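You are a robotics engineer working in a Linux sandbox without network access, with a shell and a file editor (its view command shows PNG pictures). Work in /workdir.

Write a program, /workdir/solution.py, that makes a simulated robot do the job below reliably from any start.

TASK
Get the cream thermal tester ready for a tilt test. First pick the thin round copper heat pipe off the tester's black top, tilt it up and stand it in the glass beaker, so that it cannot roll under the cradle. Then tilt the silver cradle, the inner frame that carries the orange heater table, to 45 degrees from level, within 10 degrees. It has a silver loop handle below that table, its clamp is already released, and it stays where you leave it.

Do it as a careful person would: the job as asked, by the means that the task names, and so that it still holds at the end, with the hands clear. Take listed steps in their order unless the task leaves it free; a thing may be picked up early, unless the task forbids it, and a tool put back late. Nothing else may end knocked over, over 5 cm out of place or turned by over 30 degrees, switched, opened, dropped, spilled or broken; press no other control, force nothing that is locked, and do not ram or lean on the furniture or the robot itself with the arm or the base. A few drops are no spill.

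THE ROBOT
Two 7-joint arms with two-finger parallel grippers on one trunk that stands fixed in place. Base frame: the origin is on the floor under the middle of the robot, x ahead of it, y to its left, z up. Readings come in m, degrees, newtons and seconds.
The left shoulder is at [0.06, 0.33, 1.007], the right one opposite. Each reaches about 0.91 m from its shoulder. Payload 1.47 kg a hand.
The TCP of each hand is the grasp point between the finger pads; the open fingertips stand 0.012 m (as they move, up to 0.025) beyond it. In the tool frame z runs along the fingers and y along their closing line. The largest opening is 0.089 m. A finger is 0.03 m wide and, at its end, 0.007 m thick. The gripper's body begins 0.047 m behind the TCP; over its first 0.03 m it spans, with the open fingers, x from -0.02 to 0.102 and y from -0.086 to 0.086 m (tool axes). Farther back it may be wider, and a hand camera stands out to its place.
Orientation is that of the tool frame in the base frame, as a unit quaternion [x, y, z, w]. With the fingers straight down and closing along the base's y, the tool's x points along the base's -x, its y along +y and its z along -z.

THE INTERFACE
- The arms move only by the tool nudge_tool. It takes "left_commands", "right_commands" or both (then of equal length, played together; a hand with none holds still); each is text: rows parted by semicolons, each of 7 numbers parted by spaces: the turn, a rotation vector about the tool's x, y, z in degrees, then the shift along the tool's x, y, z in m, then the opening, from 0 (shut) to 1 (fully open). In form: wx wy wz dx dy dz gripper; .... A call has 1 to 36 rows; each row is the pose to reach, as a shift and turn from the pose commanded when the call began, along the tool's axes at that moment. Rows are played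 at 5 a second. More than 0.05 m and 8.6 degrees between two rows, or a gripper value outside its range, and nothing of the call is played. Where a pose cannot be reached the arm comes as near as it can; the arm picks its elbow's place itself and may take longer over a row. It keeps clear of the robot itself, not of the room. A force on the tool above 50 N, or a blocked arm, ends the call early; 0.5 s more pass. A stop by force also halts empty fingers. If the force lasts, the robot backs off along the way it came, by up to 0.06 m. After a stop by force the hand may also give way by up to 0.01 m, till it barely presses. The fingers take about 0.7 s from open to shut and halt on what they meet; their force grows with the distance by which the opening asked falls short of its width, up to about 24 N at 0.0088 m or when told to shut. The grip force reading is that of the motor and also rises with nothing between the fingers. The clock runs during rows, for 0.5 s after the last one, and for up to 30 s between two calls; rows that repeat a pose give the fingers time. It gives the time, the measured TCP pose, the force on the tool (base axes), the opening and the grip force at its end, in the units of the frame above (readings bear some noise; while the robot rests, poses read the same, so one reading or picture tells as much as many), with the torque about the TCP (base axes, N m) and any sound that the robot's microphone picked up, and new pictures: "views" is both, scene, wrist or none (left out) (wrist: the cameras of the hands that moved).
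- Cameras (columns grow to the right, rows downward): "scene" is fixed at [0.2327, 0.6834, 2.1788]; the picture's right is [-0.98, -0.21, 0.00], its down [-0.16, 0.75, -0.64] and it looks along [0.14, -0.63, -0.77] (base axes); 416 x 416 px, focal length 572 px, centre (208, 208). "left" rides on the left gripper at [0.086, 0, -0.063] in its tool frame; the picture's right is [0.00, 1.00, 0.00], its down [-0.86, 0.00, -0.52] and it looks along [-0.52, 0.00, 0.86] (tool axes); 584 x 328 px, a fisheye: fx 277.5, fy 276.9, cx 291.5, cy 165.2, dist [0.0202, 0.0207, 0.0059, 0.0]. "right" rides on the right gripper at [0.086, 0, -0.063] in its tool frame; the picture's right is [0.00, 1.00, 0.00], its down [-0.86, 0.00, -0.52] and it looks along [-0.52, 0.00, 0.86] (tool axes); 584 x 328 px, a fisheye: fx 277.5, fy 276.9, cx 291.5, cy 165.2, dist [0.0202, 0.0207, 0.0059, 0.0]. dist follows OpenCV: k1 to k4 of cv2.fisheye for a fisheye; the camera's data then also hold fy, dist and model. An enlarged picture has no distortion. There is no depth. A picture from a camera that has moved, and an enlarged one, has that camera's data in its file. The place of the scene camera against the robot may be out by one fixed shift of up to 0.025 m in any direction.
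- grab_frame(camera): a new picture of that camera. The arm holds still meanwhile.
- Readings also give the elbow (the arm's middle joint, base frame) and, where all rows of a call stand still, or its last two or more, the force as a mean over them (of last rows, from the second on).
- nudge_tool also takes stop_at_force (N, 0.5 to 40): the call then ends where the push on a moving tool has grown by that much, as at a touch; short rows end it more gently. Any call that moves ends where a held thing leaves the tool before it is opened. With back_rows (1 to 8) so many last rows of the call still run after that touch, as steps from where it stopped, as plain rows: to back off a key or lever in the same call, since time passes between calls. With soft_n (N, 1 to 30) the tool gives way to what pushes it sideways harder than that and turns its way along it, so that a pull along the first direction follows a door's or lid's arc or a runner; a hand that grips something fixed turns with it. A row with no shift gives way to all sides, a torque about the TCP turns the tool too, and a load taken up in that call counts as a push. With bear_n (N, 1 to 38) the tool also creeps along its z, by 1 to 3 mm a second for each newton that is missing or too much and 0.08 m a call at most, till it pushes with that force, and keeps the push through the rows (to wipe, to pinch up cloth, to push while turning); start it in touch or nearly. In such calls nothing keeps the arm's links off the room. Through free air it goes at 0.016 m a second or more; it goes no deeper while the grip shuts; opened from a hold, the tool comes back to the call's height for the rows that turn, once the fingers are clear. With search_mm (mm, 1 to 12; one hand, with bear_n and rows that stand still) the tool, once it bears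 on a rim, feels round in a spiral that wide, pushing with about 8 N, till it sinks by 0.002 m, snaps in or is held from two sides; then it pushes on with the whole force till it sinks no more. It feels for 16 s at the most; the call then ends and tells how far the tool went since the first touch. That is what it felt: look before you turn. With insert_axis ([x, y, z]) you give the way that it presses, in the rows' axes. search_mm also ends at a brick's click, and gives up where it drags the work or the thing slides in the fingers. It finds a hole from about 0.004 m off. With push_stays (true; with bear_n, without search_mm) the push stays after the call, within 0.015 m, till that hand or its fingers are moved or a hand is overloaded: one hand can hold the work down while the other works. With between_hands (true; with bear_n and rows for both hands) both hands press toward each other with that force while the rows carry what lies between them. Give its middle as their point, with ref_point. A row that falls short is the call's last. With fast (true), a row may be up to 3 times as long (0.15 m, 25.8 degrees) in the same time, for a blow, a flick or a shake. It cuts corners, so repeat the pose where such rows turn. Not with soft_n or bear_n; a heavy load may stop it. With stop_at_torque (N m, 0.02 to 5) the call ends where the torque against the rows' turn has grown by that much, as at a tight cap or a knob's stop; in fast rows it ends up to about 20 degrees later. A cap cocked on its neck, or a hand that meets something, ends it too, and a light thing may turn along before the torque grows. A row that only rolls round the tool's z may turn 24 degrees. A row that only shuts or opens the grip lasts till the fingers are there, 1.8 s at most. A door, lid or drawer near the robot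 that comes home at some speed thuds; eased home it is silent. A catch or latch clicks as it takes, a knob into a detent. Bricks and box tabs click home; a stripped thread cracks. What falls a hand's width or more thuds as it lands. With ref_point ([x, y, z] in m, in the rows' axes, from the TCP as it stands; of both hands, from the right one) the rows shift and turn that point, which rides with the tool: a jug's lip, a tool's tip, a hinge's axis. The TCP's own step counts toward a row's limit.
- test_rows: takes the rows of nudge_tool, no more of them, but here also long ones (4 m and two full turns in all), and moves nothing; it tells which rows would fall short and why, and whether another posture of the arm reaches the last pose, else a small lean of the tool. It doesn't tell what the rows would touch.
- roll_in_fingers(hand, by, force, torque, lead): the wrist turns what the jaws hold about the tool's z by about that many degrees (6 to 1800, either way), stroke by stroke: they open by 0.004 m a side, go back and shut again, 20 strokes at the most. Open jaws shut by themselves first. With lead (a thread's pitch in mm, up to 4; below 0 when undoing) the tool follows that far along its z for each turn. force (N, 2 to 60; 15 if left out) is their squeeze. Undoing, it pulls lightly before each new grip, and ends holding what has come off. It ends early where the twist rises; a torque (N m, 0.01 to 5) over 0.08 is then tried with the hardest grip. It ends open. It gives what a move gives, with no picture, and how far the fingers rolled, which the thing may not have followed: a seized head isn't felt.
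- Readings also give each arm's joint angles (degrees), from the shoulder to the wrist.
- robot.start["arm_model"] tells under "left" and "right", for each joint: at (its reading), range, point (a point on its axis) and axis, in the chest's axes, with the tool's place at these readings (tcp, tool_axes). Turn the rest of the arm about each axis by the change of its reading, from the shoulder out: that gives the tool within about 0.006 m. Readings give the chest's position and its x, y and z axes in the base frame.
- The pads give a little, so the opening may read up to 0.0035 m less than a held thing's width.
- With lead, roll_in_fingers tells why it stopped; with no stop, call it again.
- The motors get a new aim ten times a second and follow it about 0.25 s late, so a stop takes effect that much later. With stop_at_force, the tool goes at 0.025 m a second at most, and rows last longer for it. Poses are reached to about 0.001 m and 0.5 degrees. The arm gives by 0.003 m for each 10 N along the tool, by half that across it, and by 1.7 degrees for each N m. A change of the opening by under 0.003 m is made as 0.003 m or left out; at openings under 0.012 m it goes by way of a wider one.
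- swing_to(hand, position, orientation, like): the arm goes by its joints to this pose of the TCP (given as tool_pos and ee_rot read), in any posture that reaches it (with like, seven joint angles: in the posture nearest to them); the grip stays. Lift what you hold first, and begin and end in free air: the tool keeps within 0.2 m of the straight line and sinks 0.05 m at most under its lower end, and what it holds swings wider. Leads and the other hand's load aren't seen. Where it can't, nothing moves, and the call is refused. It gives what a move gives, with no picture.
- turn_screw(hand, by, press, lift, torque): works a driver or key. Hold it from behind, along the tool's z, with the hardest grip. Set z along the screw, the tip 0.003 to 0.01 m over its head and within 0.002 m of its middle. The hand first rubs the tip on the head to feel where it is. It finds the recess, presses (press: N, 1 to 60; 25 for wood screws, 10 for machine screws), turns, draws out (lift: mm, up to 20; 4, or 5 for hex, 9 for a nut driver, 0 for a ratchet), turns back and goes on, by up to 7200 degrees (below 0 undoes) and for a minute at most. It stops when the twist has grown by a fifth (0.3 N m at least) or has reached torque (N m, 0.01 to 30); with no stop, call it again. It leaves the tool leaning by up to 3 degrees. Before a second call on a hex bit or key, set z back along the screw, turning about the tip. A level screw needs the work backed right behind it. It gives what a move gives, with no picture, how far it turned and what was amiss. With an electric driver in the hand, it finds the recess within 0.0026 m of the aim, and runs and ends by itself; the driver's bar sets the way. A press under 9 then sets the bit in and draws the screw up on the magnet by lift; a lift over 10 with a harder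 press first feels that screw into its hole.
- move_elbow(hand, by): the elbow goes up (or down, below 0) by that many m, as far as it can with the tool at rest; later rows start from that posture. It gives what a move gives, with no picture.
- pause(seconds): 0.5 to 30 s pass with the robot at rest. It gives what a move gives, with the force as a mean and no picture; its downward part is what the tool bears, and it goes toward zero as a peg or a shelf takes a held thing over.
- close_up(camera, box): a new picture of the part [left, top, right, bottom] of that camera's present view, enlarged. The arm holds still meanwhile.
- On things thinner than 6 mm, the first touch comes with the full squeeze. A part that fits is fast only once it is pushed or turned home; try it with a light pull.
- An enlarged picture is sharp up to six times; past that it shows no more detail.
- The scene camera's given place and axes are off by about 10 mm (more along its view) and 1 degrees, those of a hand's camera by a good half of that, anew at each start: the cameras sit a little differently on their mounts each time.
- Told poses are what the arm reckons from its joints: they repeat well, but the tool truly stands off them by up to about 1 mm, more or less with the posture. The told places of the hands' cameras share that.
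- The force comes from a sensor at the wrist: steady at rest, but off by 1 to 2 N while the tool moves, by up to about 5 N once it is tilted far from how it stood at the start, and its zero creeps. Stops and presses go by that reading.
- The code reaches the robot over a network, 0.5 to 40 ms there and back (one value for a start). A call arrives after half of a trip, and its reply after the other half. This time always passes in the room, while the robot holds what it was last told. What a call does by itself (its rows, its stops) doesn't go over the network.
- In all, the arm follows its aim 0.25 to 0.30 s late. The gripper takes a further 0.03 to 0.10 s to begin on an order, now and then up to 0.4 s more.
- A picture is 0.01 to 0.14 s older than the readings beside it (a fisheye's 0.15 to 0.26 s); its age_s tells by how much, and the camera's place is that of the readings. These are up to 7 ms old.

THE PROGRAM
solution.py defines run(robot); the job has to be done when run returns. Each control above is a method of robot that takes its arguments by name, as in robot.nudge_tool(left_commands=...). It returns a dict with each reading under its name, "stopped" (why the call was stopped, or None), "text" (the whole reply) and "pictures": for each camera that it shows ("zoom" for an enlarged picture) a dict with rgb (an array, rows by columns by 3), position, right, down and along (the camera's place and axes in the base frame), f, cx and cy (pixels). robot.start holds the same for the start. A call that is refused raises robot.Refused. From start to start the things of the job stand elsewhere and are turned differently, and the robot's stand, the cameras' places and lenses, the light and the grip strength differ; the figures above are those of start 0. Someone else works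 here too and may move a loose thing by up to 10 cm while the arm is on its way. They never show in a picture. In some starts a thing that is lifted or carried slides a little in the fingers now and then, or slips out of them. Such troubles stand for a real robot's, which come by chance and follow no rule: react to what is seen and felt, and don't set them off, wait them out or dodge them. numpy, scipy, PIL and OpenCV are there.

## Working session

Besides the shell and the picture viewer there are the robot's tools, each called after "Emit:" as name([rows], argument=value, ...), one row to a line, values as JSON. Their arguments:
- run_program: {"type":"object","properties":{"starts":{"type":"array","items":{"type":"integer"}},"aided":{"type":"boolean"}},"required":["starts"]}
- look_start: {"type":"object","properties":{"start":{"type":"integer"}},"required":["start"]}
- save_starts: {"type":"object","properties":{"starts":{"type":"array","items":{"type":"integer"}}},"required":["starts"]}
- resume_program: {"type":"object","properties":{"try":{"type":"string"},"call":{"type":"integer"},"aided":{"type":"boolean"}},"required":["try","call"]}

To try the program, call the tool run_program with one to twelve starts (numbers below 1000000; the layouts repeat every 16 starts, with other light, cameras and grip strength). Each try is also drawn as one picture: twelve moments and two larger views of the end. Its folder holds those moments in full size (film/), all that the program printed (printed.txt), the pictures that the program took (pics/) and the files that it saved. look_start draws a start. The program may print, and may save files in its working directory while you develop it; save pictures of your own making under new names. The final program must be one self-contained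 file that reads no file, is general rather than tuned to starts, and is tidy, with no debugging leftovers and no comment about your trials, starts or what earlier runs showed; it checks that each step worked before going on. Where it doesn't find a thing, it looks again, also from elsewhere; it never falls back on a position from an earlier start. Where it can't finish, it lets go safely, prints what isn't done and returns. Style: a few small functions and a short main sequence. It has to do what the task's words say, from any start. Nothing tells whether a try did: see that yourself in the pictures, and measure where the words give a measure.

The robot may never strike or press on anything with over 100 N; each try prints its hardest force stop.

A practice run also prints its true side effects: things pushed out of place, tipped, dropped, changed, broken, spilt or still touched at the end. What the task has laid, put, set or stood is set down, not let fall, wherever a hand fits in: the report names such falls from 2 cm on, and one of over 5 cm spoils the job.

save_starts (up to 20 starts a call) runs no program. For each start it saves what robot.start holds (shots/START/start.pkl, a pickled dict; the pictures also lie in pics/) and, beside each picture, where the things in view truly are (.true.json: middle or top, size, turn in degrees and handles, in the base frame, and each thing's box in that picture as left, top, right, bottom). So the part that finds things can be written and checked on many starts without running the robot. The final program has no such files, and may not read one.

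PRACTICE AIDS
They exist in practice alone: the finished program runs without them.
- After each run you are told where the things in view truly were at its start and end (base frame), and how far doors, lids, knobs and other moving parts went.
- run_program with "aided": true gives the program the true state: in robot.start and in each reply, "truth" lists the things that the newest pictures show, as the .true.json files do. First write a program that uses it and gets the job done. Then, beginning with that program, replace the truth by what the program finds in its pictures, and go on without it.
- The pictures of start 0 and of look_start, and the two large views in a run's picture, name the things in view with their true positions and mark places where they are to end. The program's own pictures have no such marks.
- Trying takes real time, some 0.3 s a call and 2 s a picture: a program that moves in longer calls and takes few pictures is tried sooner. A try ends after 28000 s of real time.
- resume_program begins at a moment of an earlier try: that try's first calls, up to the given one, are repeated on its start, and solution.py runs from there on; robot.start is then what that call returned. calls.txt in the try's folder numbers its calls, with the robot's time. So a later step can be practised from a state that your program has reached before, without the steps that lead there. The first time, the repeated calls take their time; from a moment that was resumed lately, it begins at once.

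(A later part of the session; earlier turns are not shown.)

View /workdir/v/m.png

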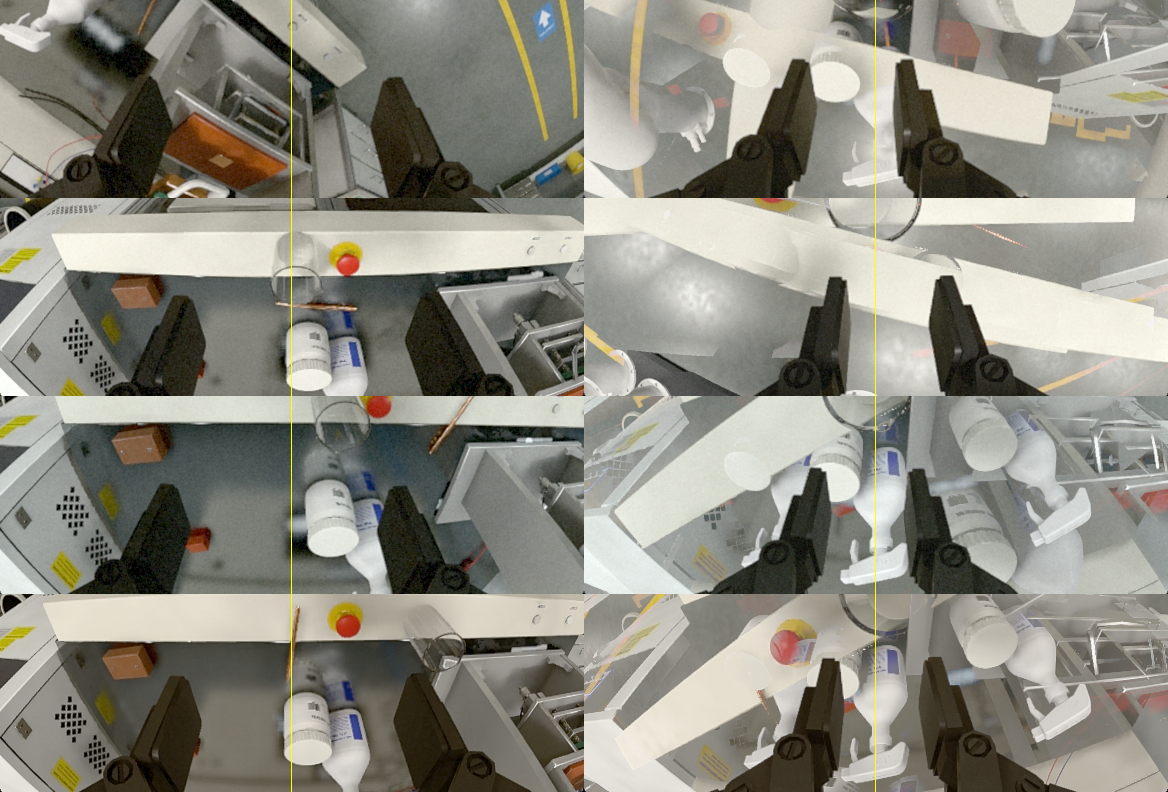

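```bash
cd /workdir; ls; ls dev; wc -l dev/p*.py; diff solution.py dev/old/final_v23.py && echo same
```

```text
dev
pics
runs
shots
solution.py
start0
truth.txt
v
__pycache__
aid1.py
an1.py
an2.py
an3.py
base.py
bench1.pkl
bench2.pkl
build.py
bw.py
bw2.py
data.py
dbg1.py
dbg2.py
dbg3.py
ex1.py
ex2.py
ex3.py
ex4.py
ex5.py
ex6.py
ex7.py
ex8.py
feas.py
feas2.py
feas3.py
fin.py
fp.py
load.py
mont.py
mv1.py
o1.txt
o2.txt
off.py
off2.py
off3.py
off4.py
off5.py
off6.py
old
p1_geom.py
p2_motion.py
p3_see.py
p4_task.py
quiet.py
sh1.py
sh2.py
sh3.py
sh4.py
spy.py
t1.py
t2.py
tb1.py
tc1.py
tip1.py
tp1.py
tp2.py
tp3.npy
tp3.py
tri.py
ts1.py
tv1.py
tv2.py
tv3.py
tv4.py
tv5.py
tv6.py
tv7.py
tv8.py
tv9.py
v81.py
v81b.py
vf.py
   91 dev/p1_geom.py
  292 dev/p2_motion.py
  167 dev/p3_see.py
  376 dev/p4_task.py
  926 total
same
```

```bash
cd /workdir/dev; cat p1_geom.py p2_motion.py
```

```text
"""Stand the heat pipe in the beaker, then tilt the tester's cradle to 45 degrees."""
from itertools import islice, product

import cv2
import numpy as np
from scipy import ndimage
from scipy.signal import fftconvolve
from scipy.sparse.csgraph import dijkstra
from scipy.spatial.distance import cdist
from scipy.spatial.transform import Rotation

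RNG = np.random.default_rng(0)
X, Y, Z = np.eye(3)

# The tester's frame: origin on its top under the cradle's middle, x to its back, y along the tilt axis.
TOP_HEIGHT = 0.911
PIVOT = np.array([0, 0, 0.369])
HANDLE = np.array([-0.123, 0.005, 0.227])
STOP_BUTTON = np.array([-0.162, -0.405, 0.024])
STRIP_EDGE = -0.119
WORK_AREA, TALLEST = ((-0.24, 0.32), (-0.9, 0.1)), 0.25
CABINET = ((-0.23, -0.95, -0.9), (0.6, 0.24, 0))
FITTINGS = [((-0.085, -0.2, 0), (0.13, 0.2, 0.016)),               # base plate
            ((-0.075, -0.168, 0), (0.075, 0.22, 0.45)),            # uprights and clamp
            ((-0.18, -0.425, 0), (-0.144, -0.385, 0.03)),          # emergency stop
            ((-0.25, -1.5, -0.9), (0.6, -0.93, 0.4))]              # chiller
CRADLE_BOXES = [((-0.085, -0.14, 0.25), (0.085, 0.14, 0.68)),      # frame and ram
                ((-0.12, -0.09, 0.36), (-0.085, 0.08, 0.41)),      # hoses
                ((-0.087, -0.075, 0.14), (0.085, 0.12, 0.25)),     # lower frame
                ((-0.02, 0, 0.03), (0.02, 0.05, 0.14))]            # lifting screw
HANDLE_BOX = ((-0.13, -0.055, 0.218), (-0.085, 0.062, 0.265))
PIPE_LENGTH, PIPE_RADIUS = 0.16, 0.004
BEAKER_RADIUS, BEAKER_HEIGHT = 0.0355, 0.095

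# The robot: its stand, mast and head as boxes in the base frame, with the room that the arms keep from them by
# themselves, and a hand as balls (x, y, z, radius) in the tool frame.
STAND_BOXES = [((-0.16, -0.5, 0), (0.19, 0.5, 0.74)), ((-0.165, -0.08, 0.7), (-0.005, 0.08, 1.55)),
               ((-0.17, -0.17, 1.47), (0.04, 0.17, 1.65))]
HAND_BALLS = [(0, 0.013, 0.002, 0.015), (0, -0.013, 0.002, 0.015), (0, 0.017, -0.028, 0.02), (0, -0.017, -0.028, 0.02),
              (0, 0.048, -0.058, 0.022), (0, -0.048, -0.058, 0.022), (0, 0.02, -0.072, 0.03),
              (0, -0.02, -0.072, 0.03), (0, 0.022, -0.105, 0.036), (0, -0.022, -0.105, 0.036),
              (0, 0.013, -0.14, 0.04), (0, -0.013, -0.14, 0.04), (0, 0, -0.178, 0.05),
              (0.095, 0, -0.08, 0.024), (0.062, 0, -0.105, 0.016), (-0.042, 0, -0.1, 0.028)]
JOINT_SPAN = np.array([180, 80, 180, 155, 180, 180, 180])         # the elbow stays up and never folds shut
FINGER_REACH = 0.025
OPEN, EMPTY = 0.4, 0.003
# The pipe is carried by an upright hand, a stub's length from its end. A leaning hand (stubs, leans, turns)
# only draws it out of a tight place.
STUB = 0.03
LEANING_GRASPS = (0.017, STUB, 0.055, 0.08), (0, 10, -10, 20, -20, 30, -30, 45, -45, 60, -60), (0, 15, -15, 28, -28)
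GOAL_TILT = 45


class Failed(Exception):
    """A step could not be done."""


# ---------------------------------------------------------------- geometry

def unit(v):
    return v / np.linalg.norm(v, axis=-1, keepdims=True)


def frame(x, z, origin):
    """The pose at origin with this z axis, and its x axis as near to x as that allows."""
    z = unit(np.asarray(z, float))
    y = unit(np.cross(z, x))
    return np.vstack([np.c_[np.cross(y, z), y, z, origin], [0, 0, 0, 1]])


def shift(v):
    return frame(X, Z, v)


def turn(axis, degrees, about=(0, 0, 0)):
    r = Rotation.from_rotvec(np.radians(degrees) * axis).as_matrix()
    return frame(r[:, 0], r[:, 2], about - r @ about)


def apply(pose, points):
    return np.asarray(points) @ pose[:3, :3].T + pose[:3, 3]


def heading(degrees):
    a = np.radians(degrees)
    return np.stack([np.cos(a), np.sin(a), 0 * a], -1)


HAND_CAMERA = frame(Y, (-0.517, 0, 0.856), (0.086, 0, -0.063))


# ---------------------------------------------------------------- arms and obstacles

class Arm:
    """One arm's kinematics, with its body as balls. Joint angles are in radians, one posture a row."""

    def __init__(self, start, side):
        model = start["arm_model"][side]
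        chest = frame(start["chest axes"][0], start["chest axes"][2], start["chest position"])
        self.side, self.grip = side, OPEN
        self.zero = np.radians(model["at"])
        self.low, self.high = np.radians(np.clip(np.transpose(model["range"]) + [[9], [-9]], -JOINT_SPAN, JOINT_SPAN))
        self.points = p = apply(chest, model["point"])
        self.axes = a = unit(np.array(model["axis"])) @ chest[:3, :3].T
        self.rest = chest @ frame(model["tool_axes"][0], model["tool_axes"][2], model["tcp"])
        self.twists = np.zeros((7, 4, 4))
        self.twists[:, :3, :3] = np.cross(np.eye(3), a[:, None])
        self.twists[:, :3, 3] = np.cross(p, a)
        upper = unit(p[2] - p[0])
        root = p[4] + a[4] * ((p[3] - p[4]) @ a[4])
        fore = unit(p[4] - root)
        links = [(0, p[0] - 0.2 * Z, p[0], 0.065, 3), (2, p[0] + 0.1 * upper, p[2], 0.06, 4),
                 (1, p[0] + 0.075 * a[1], p[0] + 0.075 * a[1] + 0.12 * upper, 0.06, 2),
                 (3, p[3], root + 0.1 * fore, 0.06, 2),
                 (3, p[3] - 0.075 * a[3], root + 0.07 * fore - 0.06 * a[3], 0.055, 2),
                 (4, root + 0.15 * fore, p[4] - 0.13 * fore, 0.05, 2),
                 (4, p[4] - 0.12 * fore - 0.05 * a[5], p[4] - 0.07 * a[5], 0.048, 3),
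                 (5, p[4], p[6] - 0.06 * self.rest[:3, 2], 0.052, 3)]
        self.body = np.array([(k, *c, r) for k, u, v, r, n in links for c in np.linspace(u, v, n)])
        self.carry([])
        self.read(start)

    def read(self, reply):
        self.q = np.radians(reply[self.side + "_joint angles"])
        r = Rotation.from_quat(reply[self.side + "_ee_rot"]).as_matrix()
        self.tool = frame(r[:, 0], r[:, 2], reply[self.side + "_tool_pos"])
        self.opening, self.force = reply[self.side + "_opening"], np.array(reply[self.side + "_ft_force"])

    def own(self, picture):
        """The picture of this hand's camera, with what is needed to tell where the fingers are in it."""
        return dict(picture, tool=self.tool, opening=self.opening)

    def carry(self, balls):
        """Count these balls, given in the tool frame, as part of the hand."""
        hand, self.loaded = np.array(HAND_BALLS + list(balls)), len(balls) > 0
        balls = np.r_[self.body, np.c_[np.full(len(hand), 6), apply(self.rest, hand[:, :3]), hand[:, 3]]]
        self.link, self.centres, self.radii = balls[:, 0].astype(int), balls[:, 1:4], balls[:, 4]

    def links(self, q):
        d = (np.atleast_2d(q) - self.zero)[..., None, None]
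        poses = np.eye(4) + np.sin(d) * self.twists + (1 - np.cos(d)) * (self.twists @ self.twists)
        for k in range(1, 7):
            poses[:, k] = poses[:, k - 1] @ poses[:, k]
        return poses

    def tools(self, q):
        return self.links(q)[:, 6] @ self.rest

    def balls(self, q):
        poses = self.links(q)[:, self.link]
        return np.einsum("nkij,kj->nki", poses[..., :3, :3], self.centres) + poses[..., :3, 3]

    def solve(self, goals, q, rounds):
        """The postures near q that reach the goals, and which of them do."""
        for _ in range(rounds):
            poses = self.links(q)
            tool = poses[:, 6] @ self.rest
            spin = Rotation.from_matrix(goals[:, :3, :3] @ tool[:, :3, :3].transpose(0, 2, 1)).as_rotvec()
            error = np.c_[goals[:, :3, 3] - tool[:, :3, 3], 0.3 * spin]
            axes = np.einsum("nkij,kj->nki", poses[..., :3, :3], self.axes)
            points = np.einsum("nkij,kj->nki", poses[..., :3, :3], self.points) + poses[..., :3, 3]
            jac = np.concatenate([np.cross(axes, tool[:, None, :3, 3] - points), 0.3 * axes], 2)
            step = (jac @ np.linalg.solve(jac.transpose(0, 2, 1) @ jac + 2e-4 * np.eye(6), error[..., None]))[..., 0]
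            q = np.clip(q + step / np.maximum(1, 2 * np.abs(step).max(1, keepdims=True)), self.low, self.high)
        return q, np.linalg.norm(error, axis=1) < 5e-4


def nearest_gap(beyond):
    """Distance to the nearest solid, below 0 within it, from how far a point lies beyond each one's faces."""
    return (np.linalg.norm(np.maximum(beyond, 0), axis=0) + np.minimum(np.max(beyond, 0), 0)).min(-1, initial=1.0)


def box_gap(points, pose, boxes):
    """Distance from each point to the nearest of the boxes, which are given in that frame."""
    local = np.moveaxis(apply(np.linalg.inv(pose), points), -1, 0)[..., None]
    return nearest_gap([np.maximum(low - v, v - high) for v, (low, high) in zip(local, np.transpose(boxes))])


def column_gap(points, columns):
    """Distance from each point to the nearest upright cylinder (x, y, radius, top)."""
    columns = np.reshape(columns, (-1, 4))
    aside = np.linalg.norm(points[..., None, :2] - columns[:, :2], axis=-1) - columns[:, 2]
    return nearest_gap([aside, points[..., None, 2] - columns[:, 3]])


def shortfall(values, wanted):
    """For each row, the sum of the squares by which its values fall short."""
    return (np.maximum(wanted - values, 0) ** 2).sum(1)


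class Cell:
    """The robot, what is known of the things around it, and moves that keep clear of them."""

    def __init__(self, robot):
        self.robot = robot
        self.arms = [Arm(robot.start, side) for side in ("left", "right")]
        self.tester = self.beaker = self.pipe = None
        self.clutter, self.unknown_height, self.misses = np.zeros((0, 4)), TALLEST, []
        self.tilt, self.avoid_handle = 0.0, True

    def other(self, arm):
        return self.arms[arm is self.arms[0]]

    def cradle(self, tilt):
        return self.tester @ turn(Y, tilt, PIVOT)

    def on_strip(self, points):
        """How far the points lie beyond the black top's front edge."""
        return STRIP_EDGE - apply(np.linalg.inv(self.tester), points)[..., 0]

    def fixed_gap(self, points, tilt=0.0):
        """Distance from points to the stand, the tester and all that may be on its top but the beaker."""
        gap = box_gap(points, np.eye(4), STAND_BOXES)
        if self.tester is not None:
            unknown = ((STRIP_EDGE, -0.9, 0), (0.3, -0.2, self.unknown_height))
            cradle = CRADLE_BOXES + [HANDLE_BOX] * self.avoid_handle
            gap = np.minimum.reduce([gap, box_gap(points, self.tester, [CABINET, unknown] + FITTINGS),
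                                     box_gap(points, self.cradle(self.tilt + tilt), cradle)])
        return np.minimum(gap, column_gap(points, self.clutter))

    def beaker_gap(self, points):
        return column_gap(points, [] if self.beaker is None else [(*self.beaker[:2], BEAKER_RADIUS, self.beaker[2])])

    def hand_gaps(self, poses):
        """For each tool pose, the room around each ball of the hand."""
        hand = np.array(HAND_BALLS)
        balls = hand[:, :3] @ poses[..., :3, :3].swapaxes(-1, -2) + poses[..., None, :3, 3]
        return np.minimum(self.fixed_gap(balls), self.beaker_gap(balls)) - hand[:, 3]

    def crowding(self, points):
        """How closely a row of points on the top comes to the fittings, to the tall things and to the beaker."""
        gaps = [box_gap(points, self.tester, FITTINGS), column_gap(points, self.clutter), self.beaker_gap(points)]
        return np.maximum(0.02 - np.array(gaps), 0).sum(-1)

    def gaps(self, arm, q, tilt=0.0, entering=False):
        """For each posture, the room around each ball of the arm that can move. A load stays over the top."""
        balls, other = arm.balls(q), self.other(arm)
        gap, glass = self.fixed_gap(balls, tilt), self.beaker_gap(balls)
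        if arm.loaded:
            load = np.s_[:, len(arm.body) + len(HAND_BALLS):]
            glass[load] = np.minimum(0.16 - self.on_strip(balls[load]), 1 if entering else glass[load])
        apart = cdist(balls.reshape(-1, 3), other.balls(other.q)[0]) - other.radii - 0.02
        gap = np.minimum.reduce([gap, glass, apart.min(1).reshape(gap.shape)])
        near, far = arm.link <= 2, arm.link >= 5
        folded = np.linalg.norm(balls[:, far, None] - balls[:, None, near], axis=-1) - arm.radii[near]
        gap[:, far] = np.minimum(gap[:, far], folded.min(2))
        return (gap - arm.radii)[:, arm.link > 1]

    def effort(self, arm, routes, q, tilts=None):
        """The cost of following each route (a row of tool poses) from its posture; infinite if that can't be done."""
        cost, live = np.zeros(len(routes)), np.arange(len(routes))
        for k in range(routes.shape[1]):
            if len(live):
                last = q
                q, good = arm.solve(routes[live, k], q, 8)
                gaps = self.gaps(arm, q, 0.0 if tilts is None else tilts[k], entering=k > 0)
                slack, jump = np.minimum(q - arm.low, arm.high - q), np.abs(q - last).max(1)
                cost[live] += 1500 * shortfall(gaps, 0.05) + 8 * shortfall(slack, 0.4) + jump
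                good &= (gaps.min(1) > 0.005) & (jump < 1.0)
                live, q = live[good], q[good]
        return np.where(np.isin(np.arange(len(routes)), live), cost / routes.shape[1], np.inf)

    def options(self, arm, routes, costs=0, tilts=None):
        """Ways to follow one of the routes, best first, as (cost, route, first posture)."""
        if len(routes) == 0:
            return []
        routes = np.asarray(routes)
        index = np.repeat(np.arange(len(routes)), np.clip(2400 // len(routes), 8, 100))
        seeds = RNG.uniform(arm.low, arm.high, (len(index), 7))
        seeds = arm.q + (seeds - arm.q) * RNG.uniform(0, 1, (len(index), 1))
        q, good = arm.solve(routes[index, 0], seeds, 30)
        good &= self.gaps(arm, q).min(1) > 0.015
        index, q = index[good], q[good]
        cost = ((costs + np.zeros(len(routes)))[index] + 0.25 * np.linalg.norm(q - arm.q, axis=1)
                + self.effort(arm, routes[index], q, tilts))
        return [(cost[k], routes[index[k]], q[k]) for k in np.argsort(cost) if cost[k] < np.inf]

    def find_way(self, arm, goal):
        """Postures that lead from the arm's present one to the goal, by a lazily checked road map; or None."""
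        def line(a, b, step):
            return np.linspace(nodes[a], nodes[b], 2 + int(lengths[a, b] / step))

        def obstacle(a, b):
            """The tightest posture on the line, if it has too little room."""
            room = (self.gaps(arm, line(a, b, 0.055)) - margins).min(1)
            return line(a, b, 0.055)[room.argmin()] if room.min() < 0 else None

        ends = self.gaps(arm, [arm.q, goal]).min(0)
        margins = np.minimum(np.maximum(ends - 0.025, ends.min() - 0.003), 0.03)
        nodes = arm.q + (goal - arm.q) * RNG.uniform(-0.1, 1.1, (900, 1))
        nodes = np.clip(nodes + RNG.normal(size=(900, 7)) * RNG.uniform(0.05, 1.0, (900, 1)), arm.low, arm.high)
        nodes = np.r_[[arm.q, goal], nodes[(self.gaps(arm, nodes) > margins + 0.01).all(1)][:300]]
        lengths = cdist(nodes, nodes)
        graph = lengths ** 2 + 0.3
        for _ in range(300):
            before = dijkstra(graph, indices=1, return_predecessors=True)[1]
            if before[0] < 0:
                break
            path = [0]
            while path[-1] != 1:
                path.append(before[path[-1]])
            blocked = [(a, b, q) for a, b in zip(path, path[1:]) if (q := obstacle(a, b)) is not None]
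            if not blocked:
                way = []
                while len(path) > 1:
                    k = next(k for k in range(len(path) - 1, 0, -1) if obstacle(path[0], path[k]) is None)
                    way.extend(line(path[0], path[k], 0.9)[1:])
                    path = path[k:]
                return np.array(way)
            for a, b, q in blocked:
                # Lines that pass near a blocked posture are tried later.
                distances = np.linalg.norm(nodes - q, axis=1)
                graph += 1.5 * np.exp((lengths - distances - distances[:, None]) / 0.25)
                graph[a, b] = graph[b, a] = np.inf
        return None

    def call(self, name, **arguments):
        reply = getattr(self.robot, name)(**arguments)
        for arm in self.arms:
            arm.read(reply)
        for arm in self.arms:
            if arm.loaded and arm.opening < EMPTY:
                arm.carry([])
                raise Failed("the pipe left the fingers")
        return reply

    def picture(self, arm):
        return arm.own(self.robot.grab_frame(camera=arm.side)["pictures"][arm.side])

    def swing(self, arm, goal):
        """Take the arm to a posture by a clear way; False as soon as it does not keep to that way."""
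        way = self.find_way(arm, goal)
        if way is None:
            return False
        for q, tool in zip(way, arm.tools(way)):
            before = arm.tool
            try:
                reply = self.call("swing_to", hand=arm.side, position=tool[:3, 3].tolist(), like=np.degrees(q).tolist(),
                                  orientation=Rotation.from_matrix(tool[:3, :3]).as_quat().tolist())
            except self.robot.Refused:
                return False
            if reply["stopped"]:
                self.move(arm, [before], stop_at_force=10)
                raise Failed("the %s arm met something" % arm.side)
            if np.abs(arm.q - q).max() > 0.3:
                return False
        return True

    def approach(self, arm, routes, costs=0, tilts=None):
        """Bring the arm to the beginning of the best of the routes, and return that route."""
        tried = []
        for _ in range(8):
            fresh = ((route, q) for _, route, q in self.options(arm, routes, costs, tilts)
                     if all(np.linalg.norm(q - old) > 0.5 for old in tried))
            for route, q in islice(fresh, 1):
                tried.append(q)
                if self.swing(arm, q):
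                    return route
        raise Failed("the %s arm finds no clear way" % arm.side)

    def move(self, arm, poses, step=0.02, **limits):
        """Take the tool through the poses along straight lines; True if it got to the last one."""
        path, last = [], arm.tool
        for pose in poses:
            spin = Rotation.from_matrix(last[:3, :3].T @ pose[:3, :3]).as_rotvec()
            way = pose[:3, 3] - last[:3, 3]
            count = 1 + int(max(np.linalg.norm(way) / step, np.linalg.norm(spin) / 0.1))
            path += [shift(way * k / count) @ last @ turn(spin, np.degrees(k / count)) for k in range(1, count + 1)]
            last = pose
        for k in range(0, len(path), 36):
            rows = [np.r_[Rotation.from_matrix(p[:3, :3]).as_rotvec(degrees=True), p[:3, 3], arm.grip]
                    for p in np.linalg.inv(arm.tool) @ path[k:k + 36]]
            text = ";".join(" ".join("%.5f" % v for v in row) for row in rows)
            if self.call("nudge_tool", **{arm.side + "_commands": text}, **limits)["stopped"]:
                return False
        return np.linalg.norm(arm.tool[:3, 3] - last[:3, 3]) < 0.008

    def set_grip(self, arm, grip):
        arm.grip = grip
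        arm.carry([])
        self.call("nudge_tool", **{arm.side + "_commands": ";".join(["0 0 0 0 0 0 %.3f" % grip] * 3)})
```

```bash
cd /workdir/dev; cat p3_see.py
```

```text
# ---------------------------------------------------------------- seeing

def project(picture, points):
    """The column and row at which a picture shows each point."""
    x, y, z = ((points - picture["position"]) @ picture[axis] for axis in ("right", "down", "along"))
    if picture.get("model") == "fisheye":
        r = np.hypot(x, y) + 1e-9
        angle = np.arctan2(r, z)
        scale = angle * np.polyval([*picture["dist"][::-1], 1], angle ** 2) / r
    else:
        scale = 1 / np.maximum(z, 1e-6)
    return picture["cx"] + picture["f"] * x * scale, picture["cy"] + picture.get("fy", picture["f"]) * y * scale


def behind_fingers(picture, points):
    """Which points the fingers hide from the camera on their hand."""
    eye, half = HAND_CAMERA[:3, 3], picture["opening"] / 2
    x, y, z = np.moveaxis(apply(np.linalg.inv(picture["tool"]), points) - eye, -1, 0)
    tips = FINGER_REACH + 0.003 - 150 * half ** 3 - eye[2]
    near, far = ((eye[0] + side) / np.maximum(-x, 1e-6) for side in (-0.015, 0.015))
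    far = np.minimum(far, tips / np.maximum(z, 1e-6))
    inner, outer = half - 0.004, half + 0.016 + 0.5 * (tips - near * z)
    return (near < np.minimum(far, 1)) & (far * abs(y) > inner) & (near * abs(y) < outer)


def colours(picture, points):
    """The logarithms of red, green and blue at the points; NaN where the picture does not show them."""
    column, row = (np.reshape(v, (-1, points.shape[-2])).astype(np.float32) for v in project(picture, points))
    image = np.log(picture["rgb"].astype(np.float32) + 40)
    values = cv2.remap(image, column, row, cv2.INTER_LINEAR, borderValue=(np.nan,) * 3).reshape(points.shape)
    if "tool" in picture:
        values[behind_fingers(picture, points)] = np.nan
    return np.moveaxis(values, -1, 0)


def grid(pose, xs, ys, step):
    """Points over a rectangle in the x-y plane of the pose."""
    x, y = np.meshgrid(np.arange(*xs, step), np.arange(*ys, step), indexing="ij")
    return apply(pose, np.stack([x, y, 0 * x], -1))


def peaks(score, count, size):
    """Indices of the highest local maxima."""
    spots = np.argwhere(score == ndimage.maximum_filter(score, size))
    return [tuple(k) for k in spots[np.argsort(-score[tuple(spots.T)])[:count]]]


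def climb(score, guess, steps):
    """The three numbers near the guess at which the score, a function of rows of them, is highest."""
    for scale in (1, 1, 0.5, 0.25):
        tries = guess + scale * np.array(steps) * list(product((0, -1, 1, -2, 2), repeat=3))
        guess = tries[score(tries).argmax()]
    return guess


def tester_pose(x, y, yaw):
    """The tester's frame for its stop button at x, y."""
    return frame(heading(yaw), Z, (x, y, TOP_HEIGHT)) @ shift(-STOP_BUTTON * (X + Y))


def tester_fit(picture, places):
    """How well a picture shows the red stop button and the cream strip's edge for each place: two values up to 1."""
    def at(points):
        return colours(picture, np.array([apply(pose, points) for pose in poses]))

    poses = [tester_pose(*place) for place in places]
    ring = heading(np.arange(0, 360, 15))
    cap, around = (at(STOP_BUTTON + radius * ring) for radius in (0.016, 0.026))
    red = np.clip(cap[0] - cap[1], 0, 1) - np.clip(around[0] - around[1], 0, 1)
    edge = np.linspace((STRIP_EDGE, -0.9, 0), (STRIP_EDGE, 0.2, 0), 110)
    step = sum(np.clip(at(edge - d * X)[1] - at(edge + d * X)[1], -0.7, 0.7) for d in (0.002, 0.005, 0.01)) / 2.1
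    return np.nan_to_num(red).mean(1), np.nan_to_num(step).sum(1) / np.maximum(np.isfinite(step).sum(1), 60)


def find_tester(pictures):
    """The tester's frame, or None if no picture shows its stop button and strip."""
    points = grid(shift((TOP_HEIGHT + STOP_BUTTON[2]) * Z), (0.1, 1.1), (-1.0, 0.8), 0.003)
    best, guess = 0.25, None
    for picture in pictures:
        r, g, _ = np.nan_to_num(colours(picture, points))
        red = np.clip(r - g, 0, 1)
        for spot in peaks(ndimage.gaussian_filter(red, 3) - ndimage.gaussian_filter(red, 8), 6, 15):
            places = [(*points[spot][:2], yaw) for yaw in range(-90, 91)]
            fit = np.minimum(*tester_fit(picture, places))
            if fit.max() > best:
                best, guess = fit.max(), places[fit.argmax()]
    if guess is None:
        return None
    place = climb(lambda p: sum(sum(tester_fit(picture, p)) for picture in pictures), guess, (0.004, 0.004, 0.6))
    return tester_pose(*place)


def pipe_fit(picture, ends, nearness=0):
    """How well a picture shows a copper line between each pair of ends: up to 0.7; 0 if hidden or end-on."""
    points = np.linspace(ends[:, 0], ends[:, 1], 48, axis=1)
    rays = points - picture["position"]
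    across = unit(np.cross((ends[:, 1] - ends[:, 0])[:, None], rays))
    left, *middle, right = (-np.diff(colours(picture, points + d * across), axis=0)
                            for d in (-0.01, -0.0025, 0, 0.0025, 0.01))
    tint = (np.mean(middle, 0) + np.max(middle, 0)) / 2
    red, yellow = (tint - [left, right]).swapaxes(0, 1)
    copper = np.minimum(np.min([red, 2 * red - yellow + 0.05, 3 * yellow - red + 0.1], 0), tint[0]) - 0.025
    sides = np.tanh(np.maximum(copper, 0) / 0.07)
    evidence = np.nan_to_num(0.65 * np.fmin(*sides) + 0.35 * np.fmax(*sides) - 0.3)
    spread = np.linalg.norm(unit(rays[:, 0]) - unit(rays[:, -1]), axis=-1)
    return (evidence / np.linalg.norm(rays, axis=-1) ** nearness).mean(1) * np.minimum(spread / 0.15, 1)


def find_pipe(picture, plane, xs, ys):
    """The ends of the pipe if it lies within a rectangle of the plane, and how well they fit the picture."""
    def ends(places):
        half = PIPE_LENGTH / 2 * heading(places[:, 2])
        return apply(plane, (places * (X + Y))[:, None] + np.stack([-half, half], 1))

    spots = grid(np.eye(4), xs, ys, 0.002)
    red = np.subtract(*colours(picture, apply(plane, spots))[:2])
    red = np.nan_to_num(red, nan=1)
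    thin = ndimage.gaussian_filter(red - ndimage.grey_opening(red, 9), 1)
    places = np.array([(*spots[k][:2], a) for k in peaks(thin, 200, 5) for a in range(0, 180, 3)])
    guess = places[pipe_fit(picture, ends(places)).argmax()]
    place = climb(lambda p: pipe_fit(picture, ends(p)), guess, (0.003, 0.003, 1.5))
    slid = ends(place + np.outer(np.arange(-0.06, 0.06, 0.002), heading(place[2])))
    best = slid[pipe_fit(picture, slid, nearness=2).argmax()]
    return best, pipe_fit(picture, best[None])[0]


def ring_fit(picture, points, radius):
    """For each point of a level grid, how well the picture's edges follow a circle around it: up to 1."""
    step = np.linalg.norm(points[0, 1] - points[0, 0])
    grey = colours(picture, points).mean(0)
    along, across = np.nan_to_num(np.gradient(ndimage.gaussian_filter(grey, 0.7)))
    edges = (along + 1j * across) ** 2
    edges /= np.abs(edges) + 0.02 ** 2
    offsets = np.arange(-int(radius / step) - 4, int(radius / step) + 5) * step
    spokes = offsets[:, None] + 1j * offsets
    ring = np.exp(-((np.abs(spokes) - radius) / 0.0025) ** 2)
    return fftconvolve(edges, ring * np.exp(-2j * np.angle(spokes)) / ring.sum(), "same").real


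def beaker_fit(pictures, rims, slack):
    """For each point of a level grid, how well the pictures show the beaker's rim and floor, within slack cells."""
    fits = []
    for picture in pictures:
        rim = ring_fit(picture, rims, BEAKER_RADIUS - 0.002)
        floor = ring_fit(picture, rims - (BEAKER_HEIGHT - 0.004) * Z, BEAKER_RADIUS - 0.0045)
        fits.append(ndimage.maximum_filter((2 * rim + ndimage.maximum_filter(floor, 5)) / 3, slack))
    return ndimage.gaussian_filter(np.mean(fits, 0), slack / 4.5)


def find_clutter(pictures, tester):
    """Columns (x, y, radius, top) around the pale, tall things that stand on the black top."""
    ground = grid(tester, (STRIP_EDGE, 0.3), (-0.9, -0.2), 0.005)
    strip = grid(tester, (STRIP_EDGE - 0.06, STRIP_EDGE - 0.02), (-0.9, 0.2), 0.02)
    votes = []
    for picture in pictures:
        dark, light = (np.nanmedian(colours(picture, points).max(0)) for points in (ground, strip))
        points = ground[:, :, None] + np.outer(np.linspace(0, 0.1, 11), Z)
        points[:, :, 0] += 0.058 * unit((picture["position"] - ground) * (X + Y))
        values = colours(picture, points)
        solid = values.max(0) + 0.4 * np.ptp(values, axis=0)
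        votes.append(np.nan_to_num(np.clip(5 * (solid - dark) / (light - dark) - 2, -1, 1)))
    votes = np.sum(votes, 0) / np.maximum(np.count_nonzero(votes, 0), 2)
    standing = ndimage.gaussian_filter(0.7 * votes[..., 1:].mean(2) - 0.3 * votes[..., 0], 2.5, mode="constant")
    columns = [(*ground[k][:2], 0.045, TOP_HEIGHT + TALLEST) for k in peaks(standing, 4, 15) if standing[k] > 0.55]
    return np.reshape(columns, (-1, 4))
```

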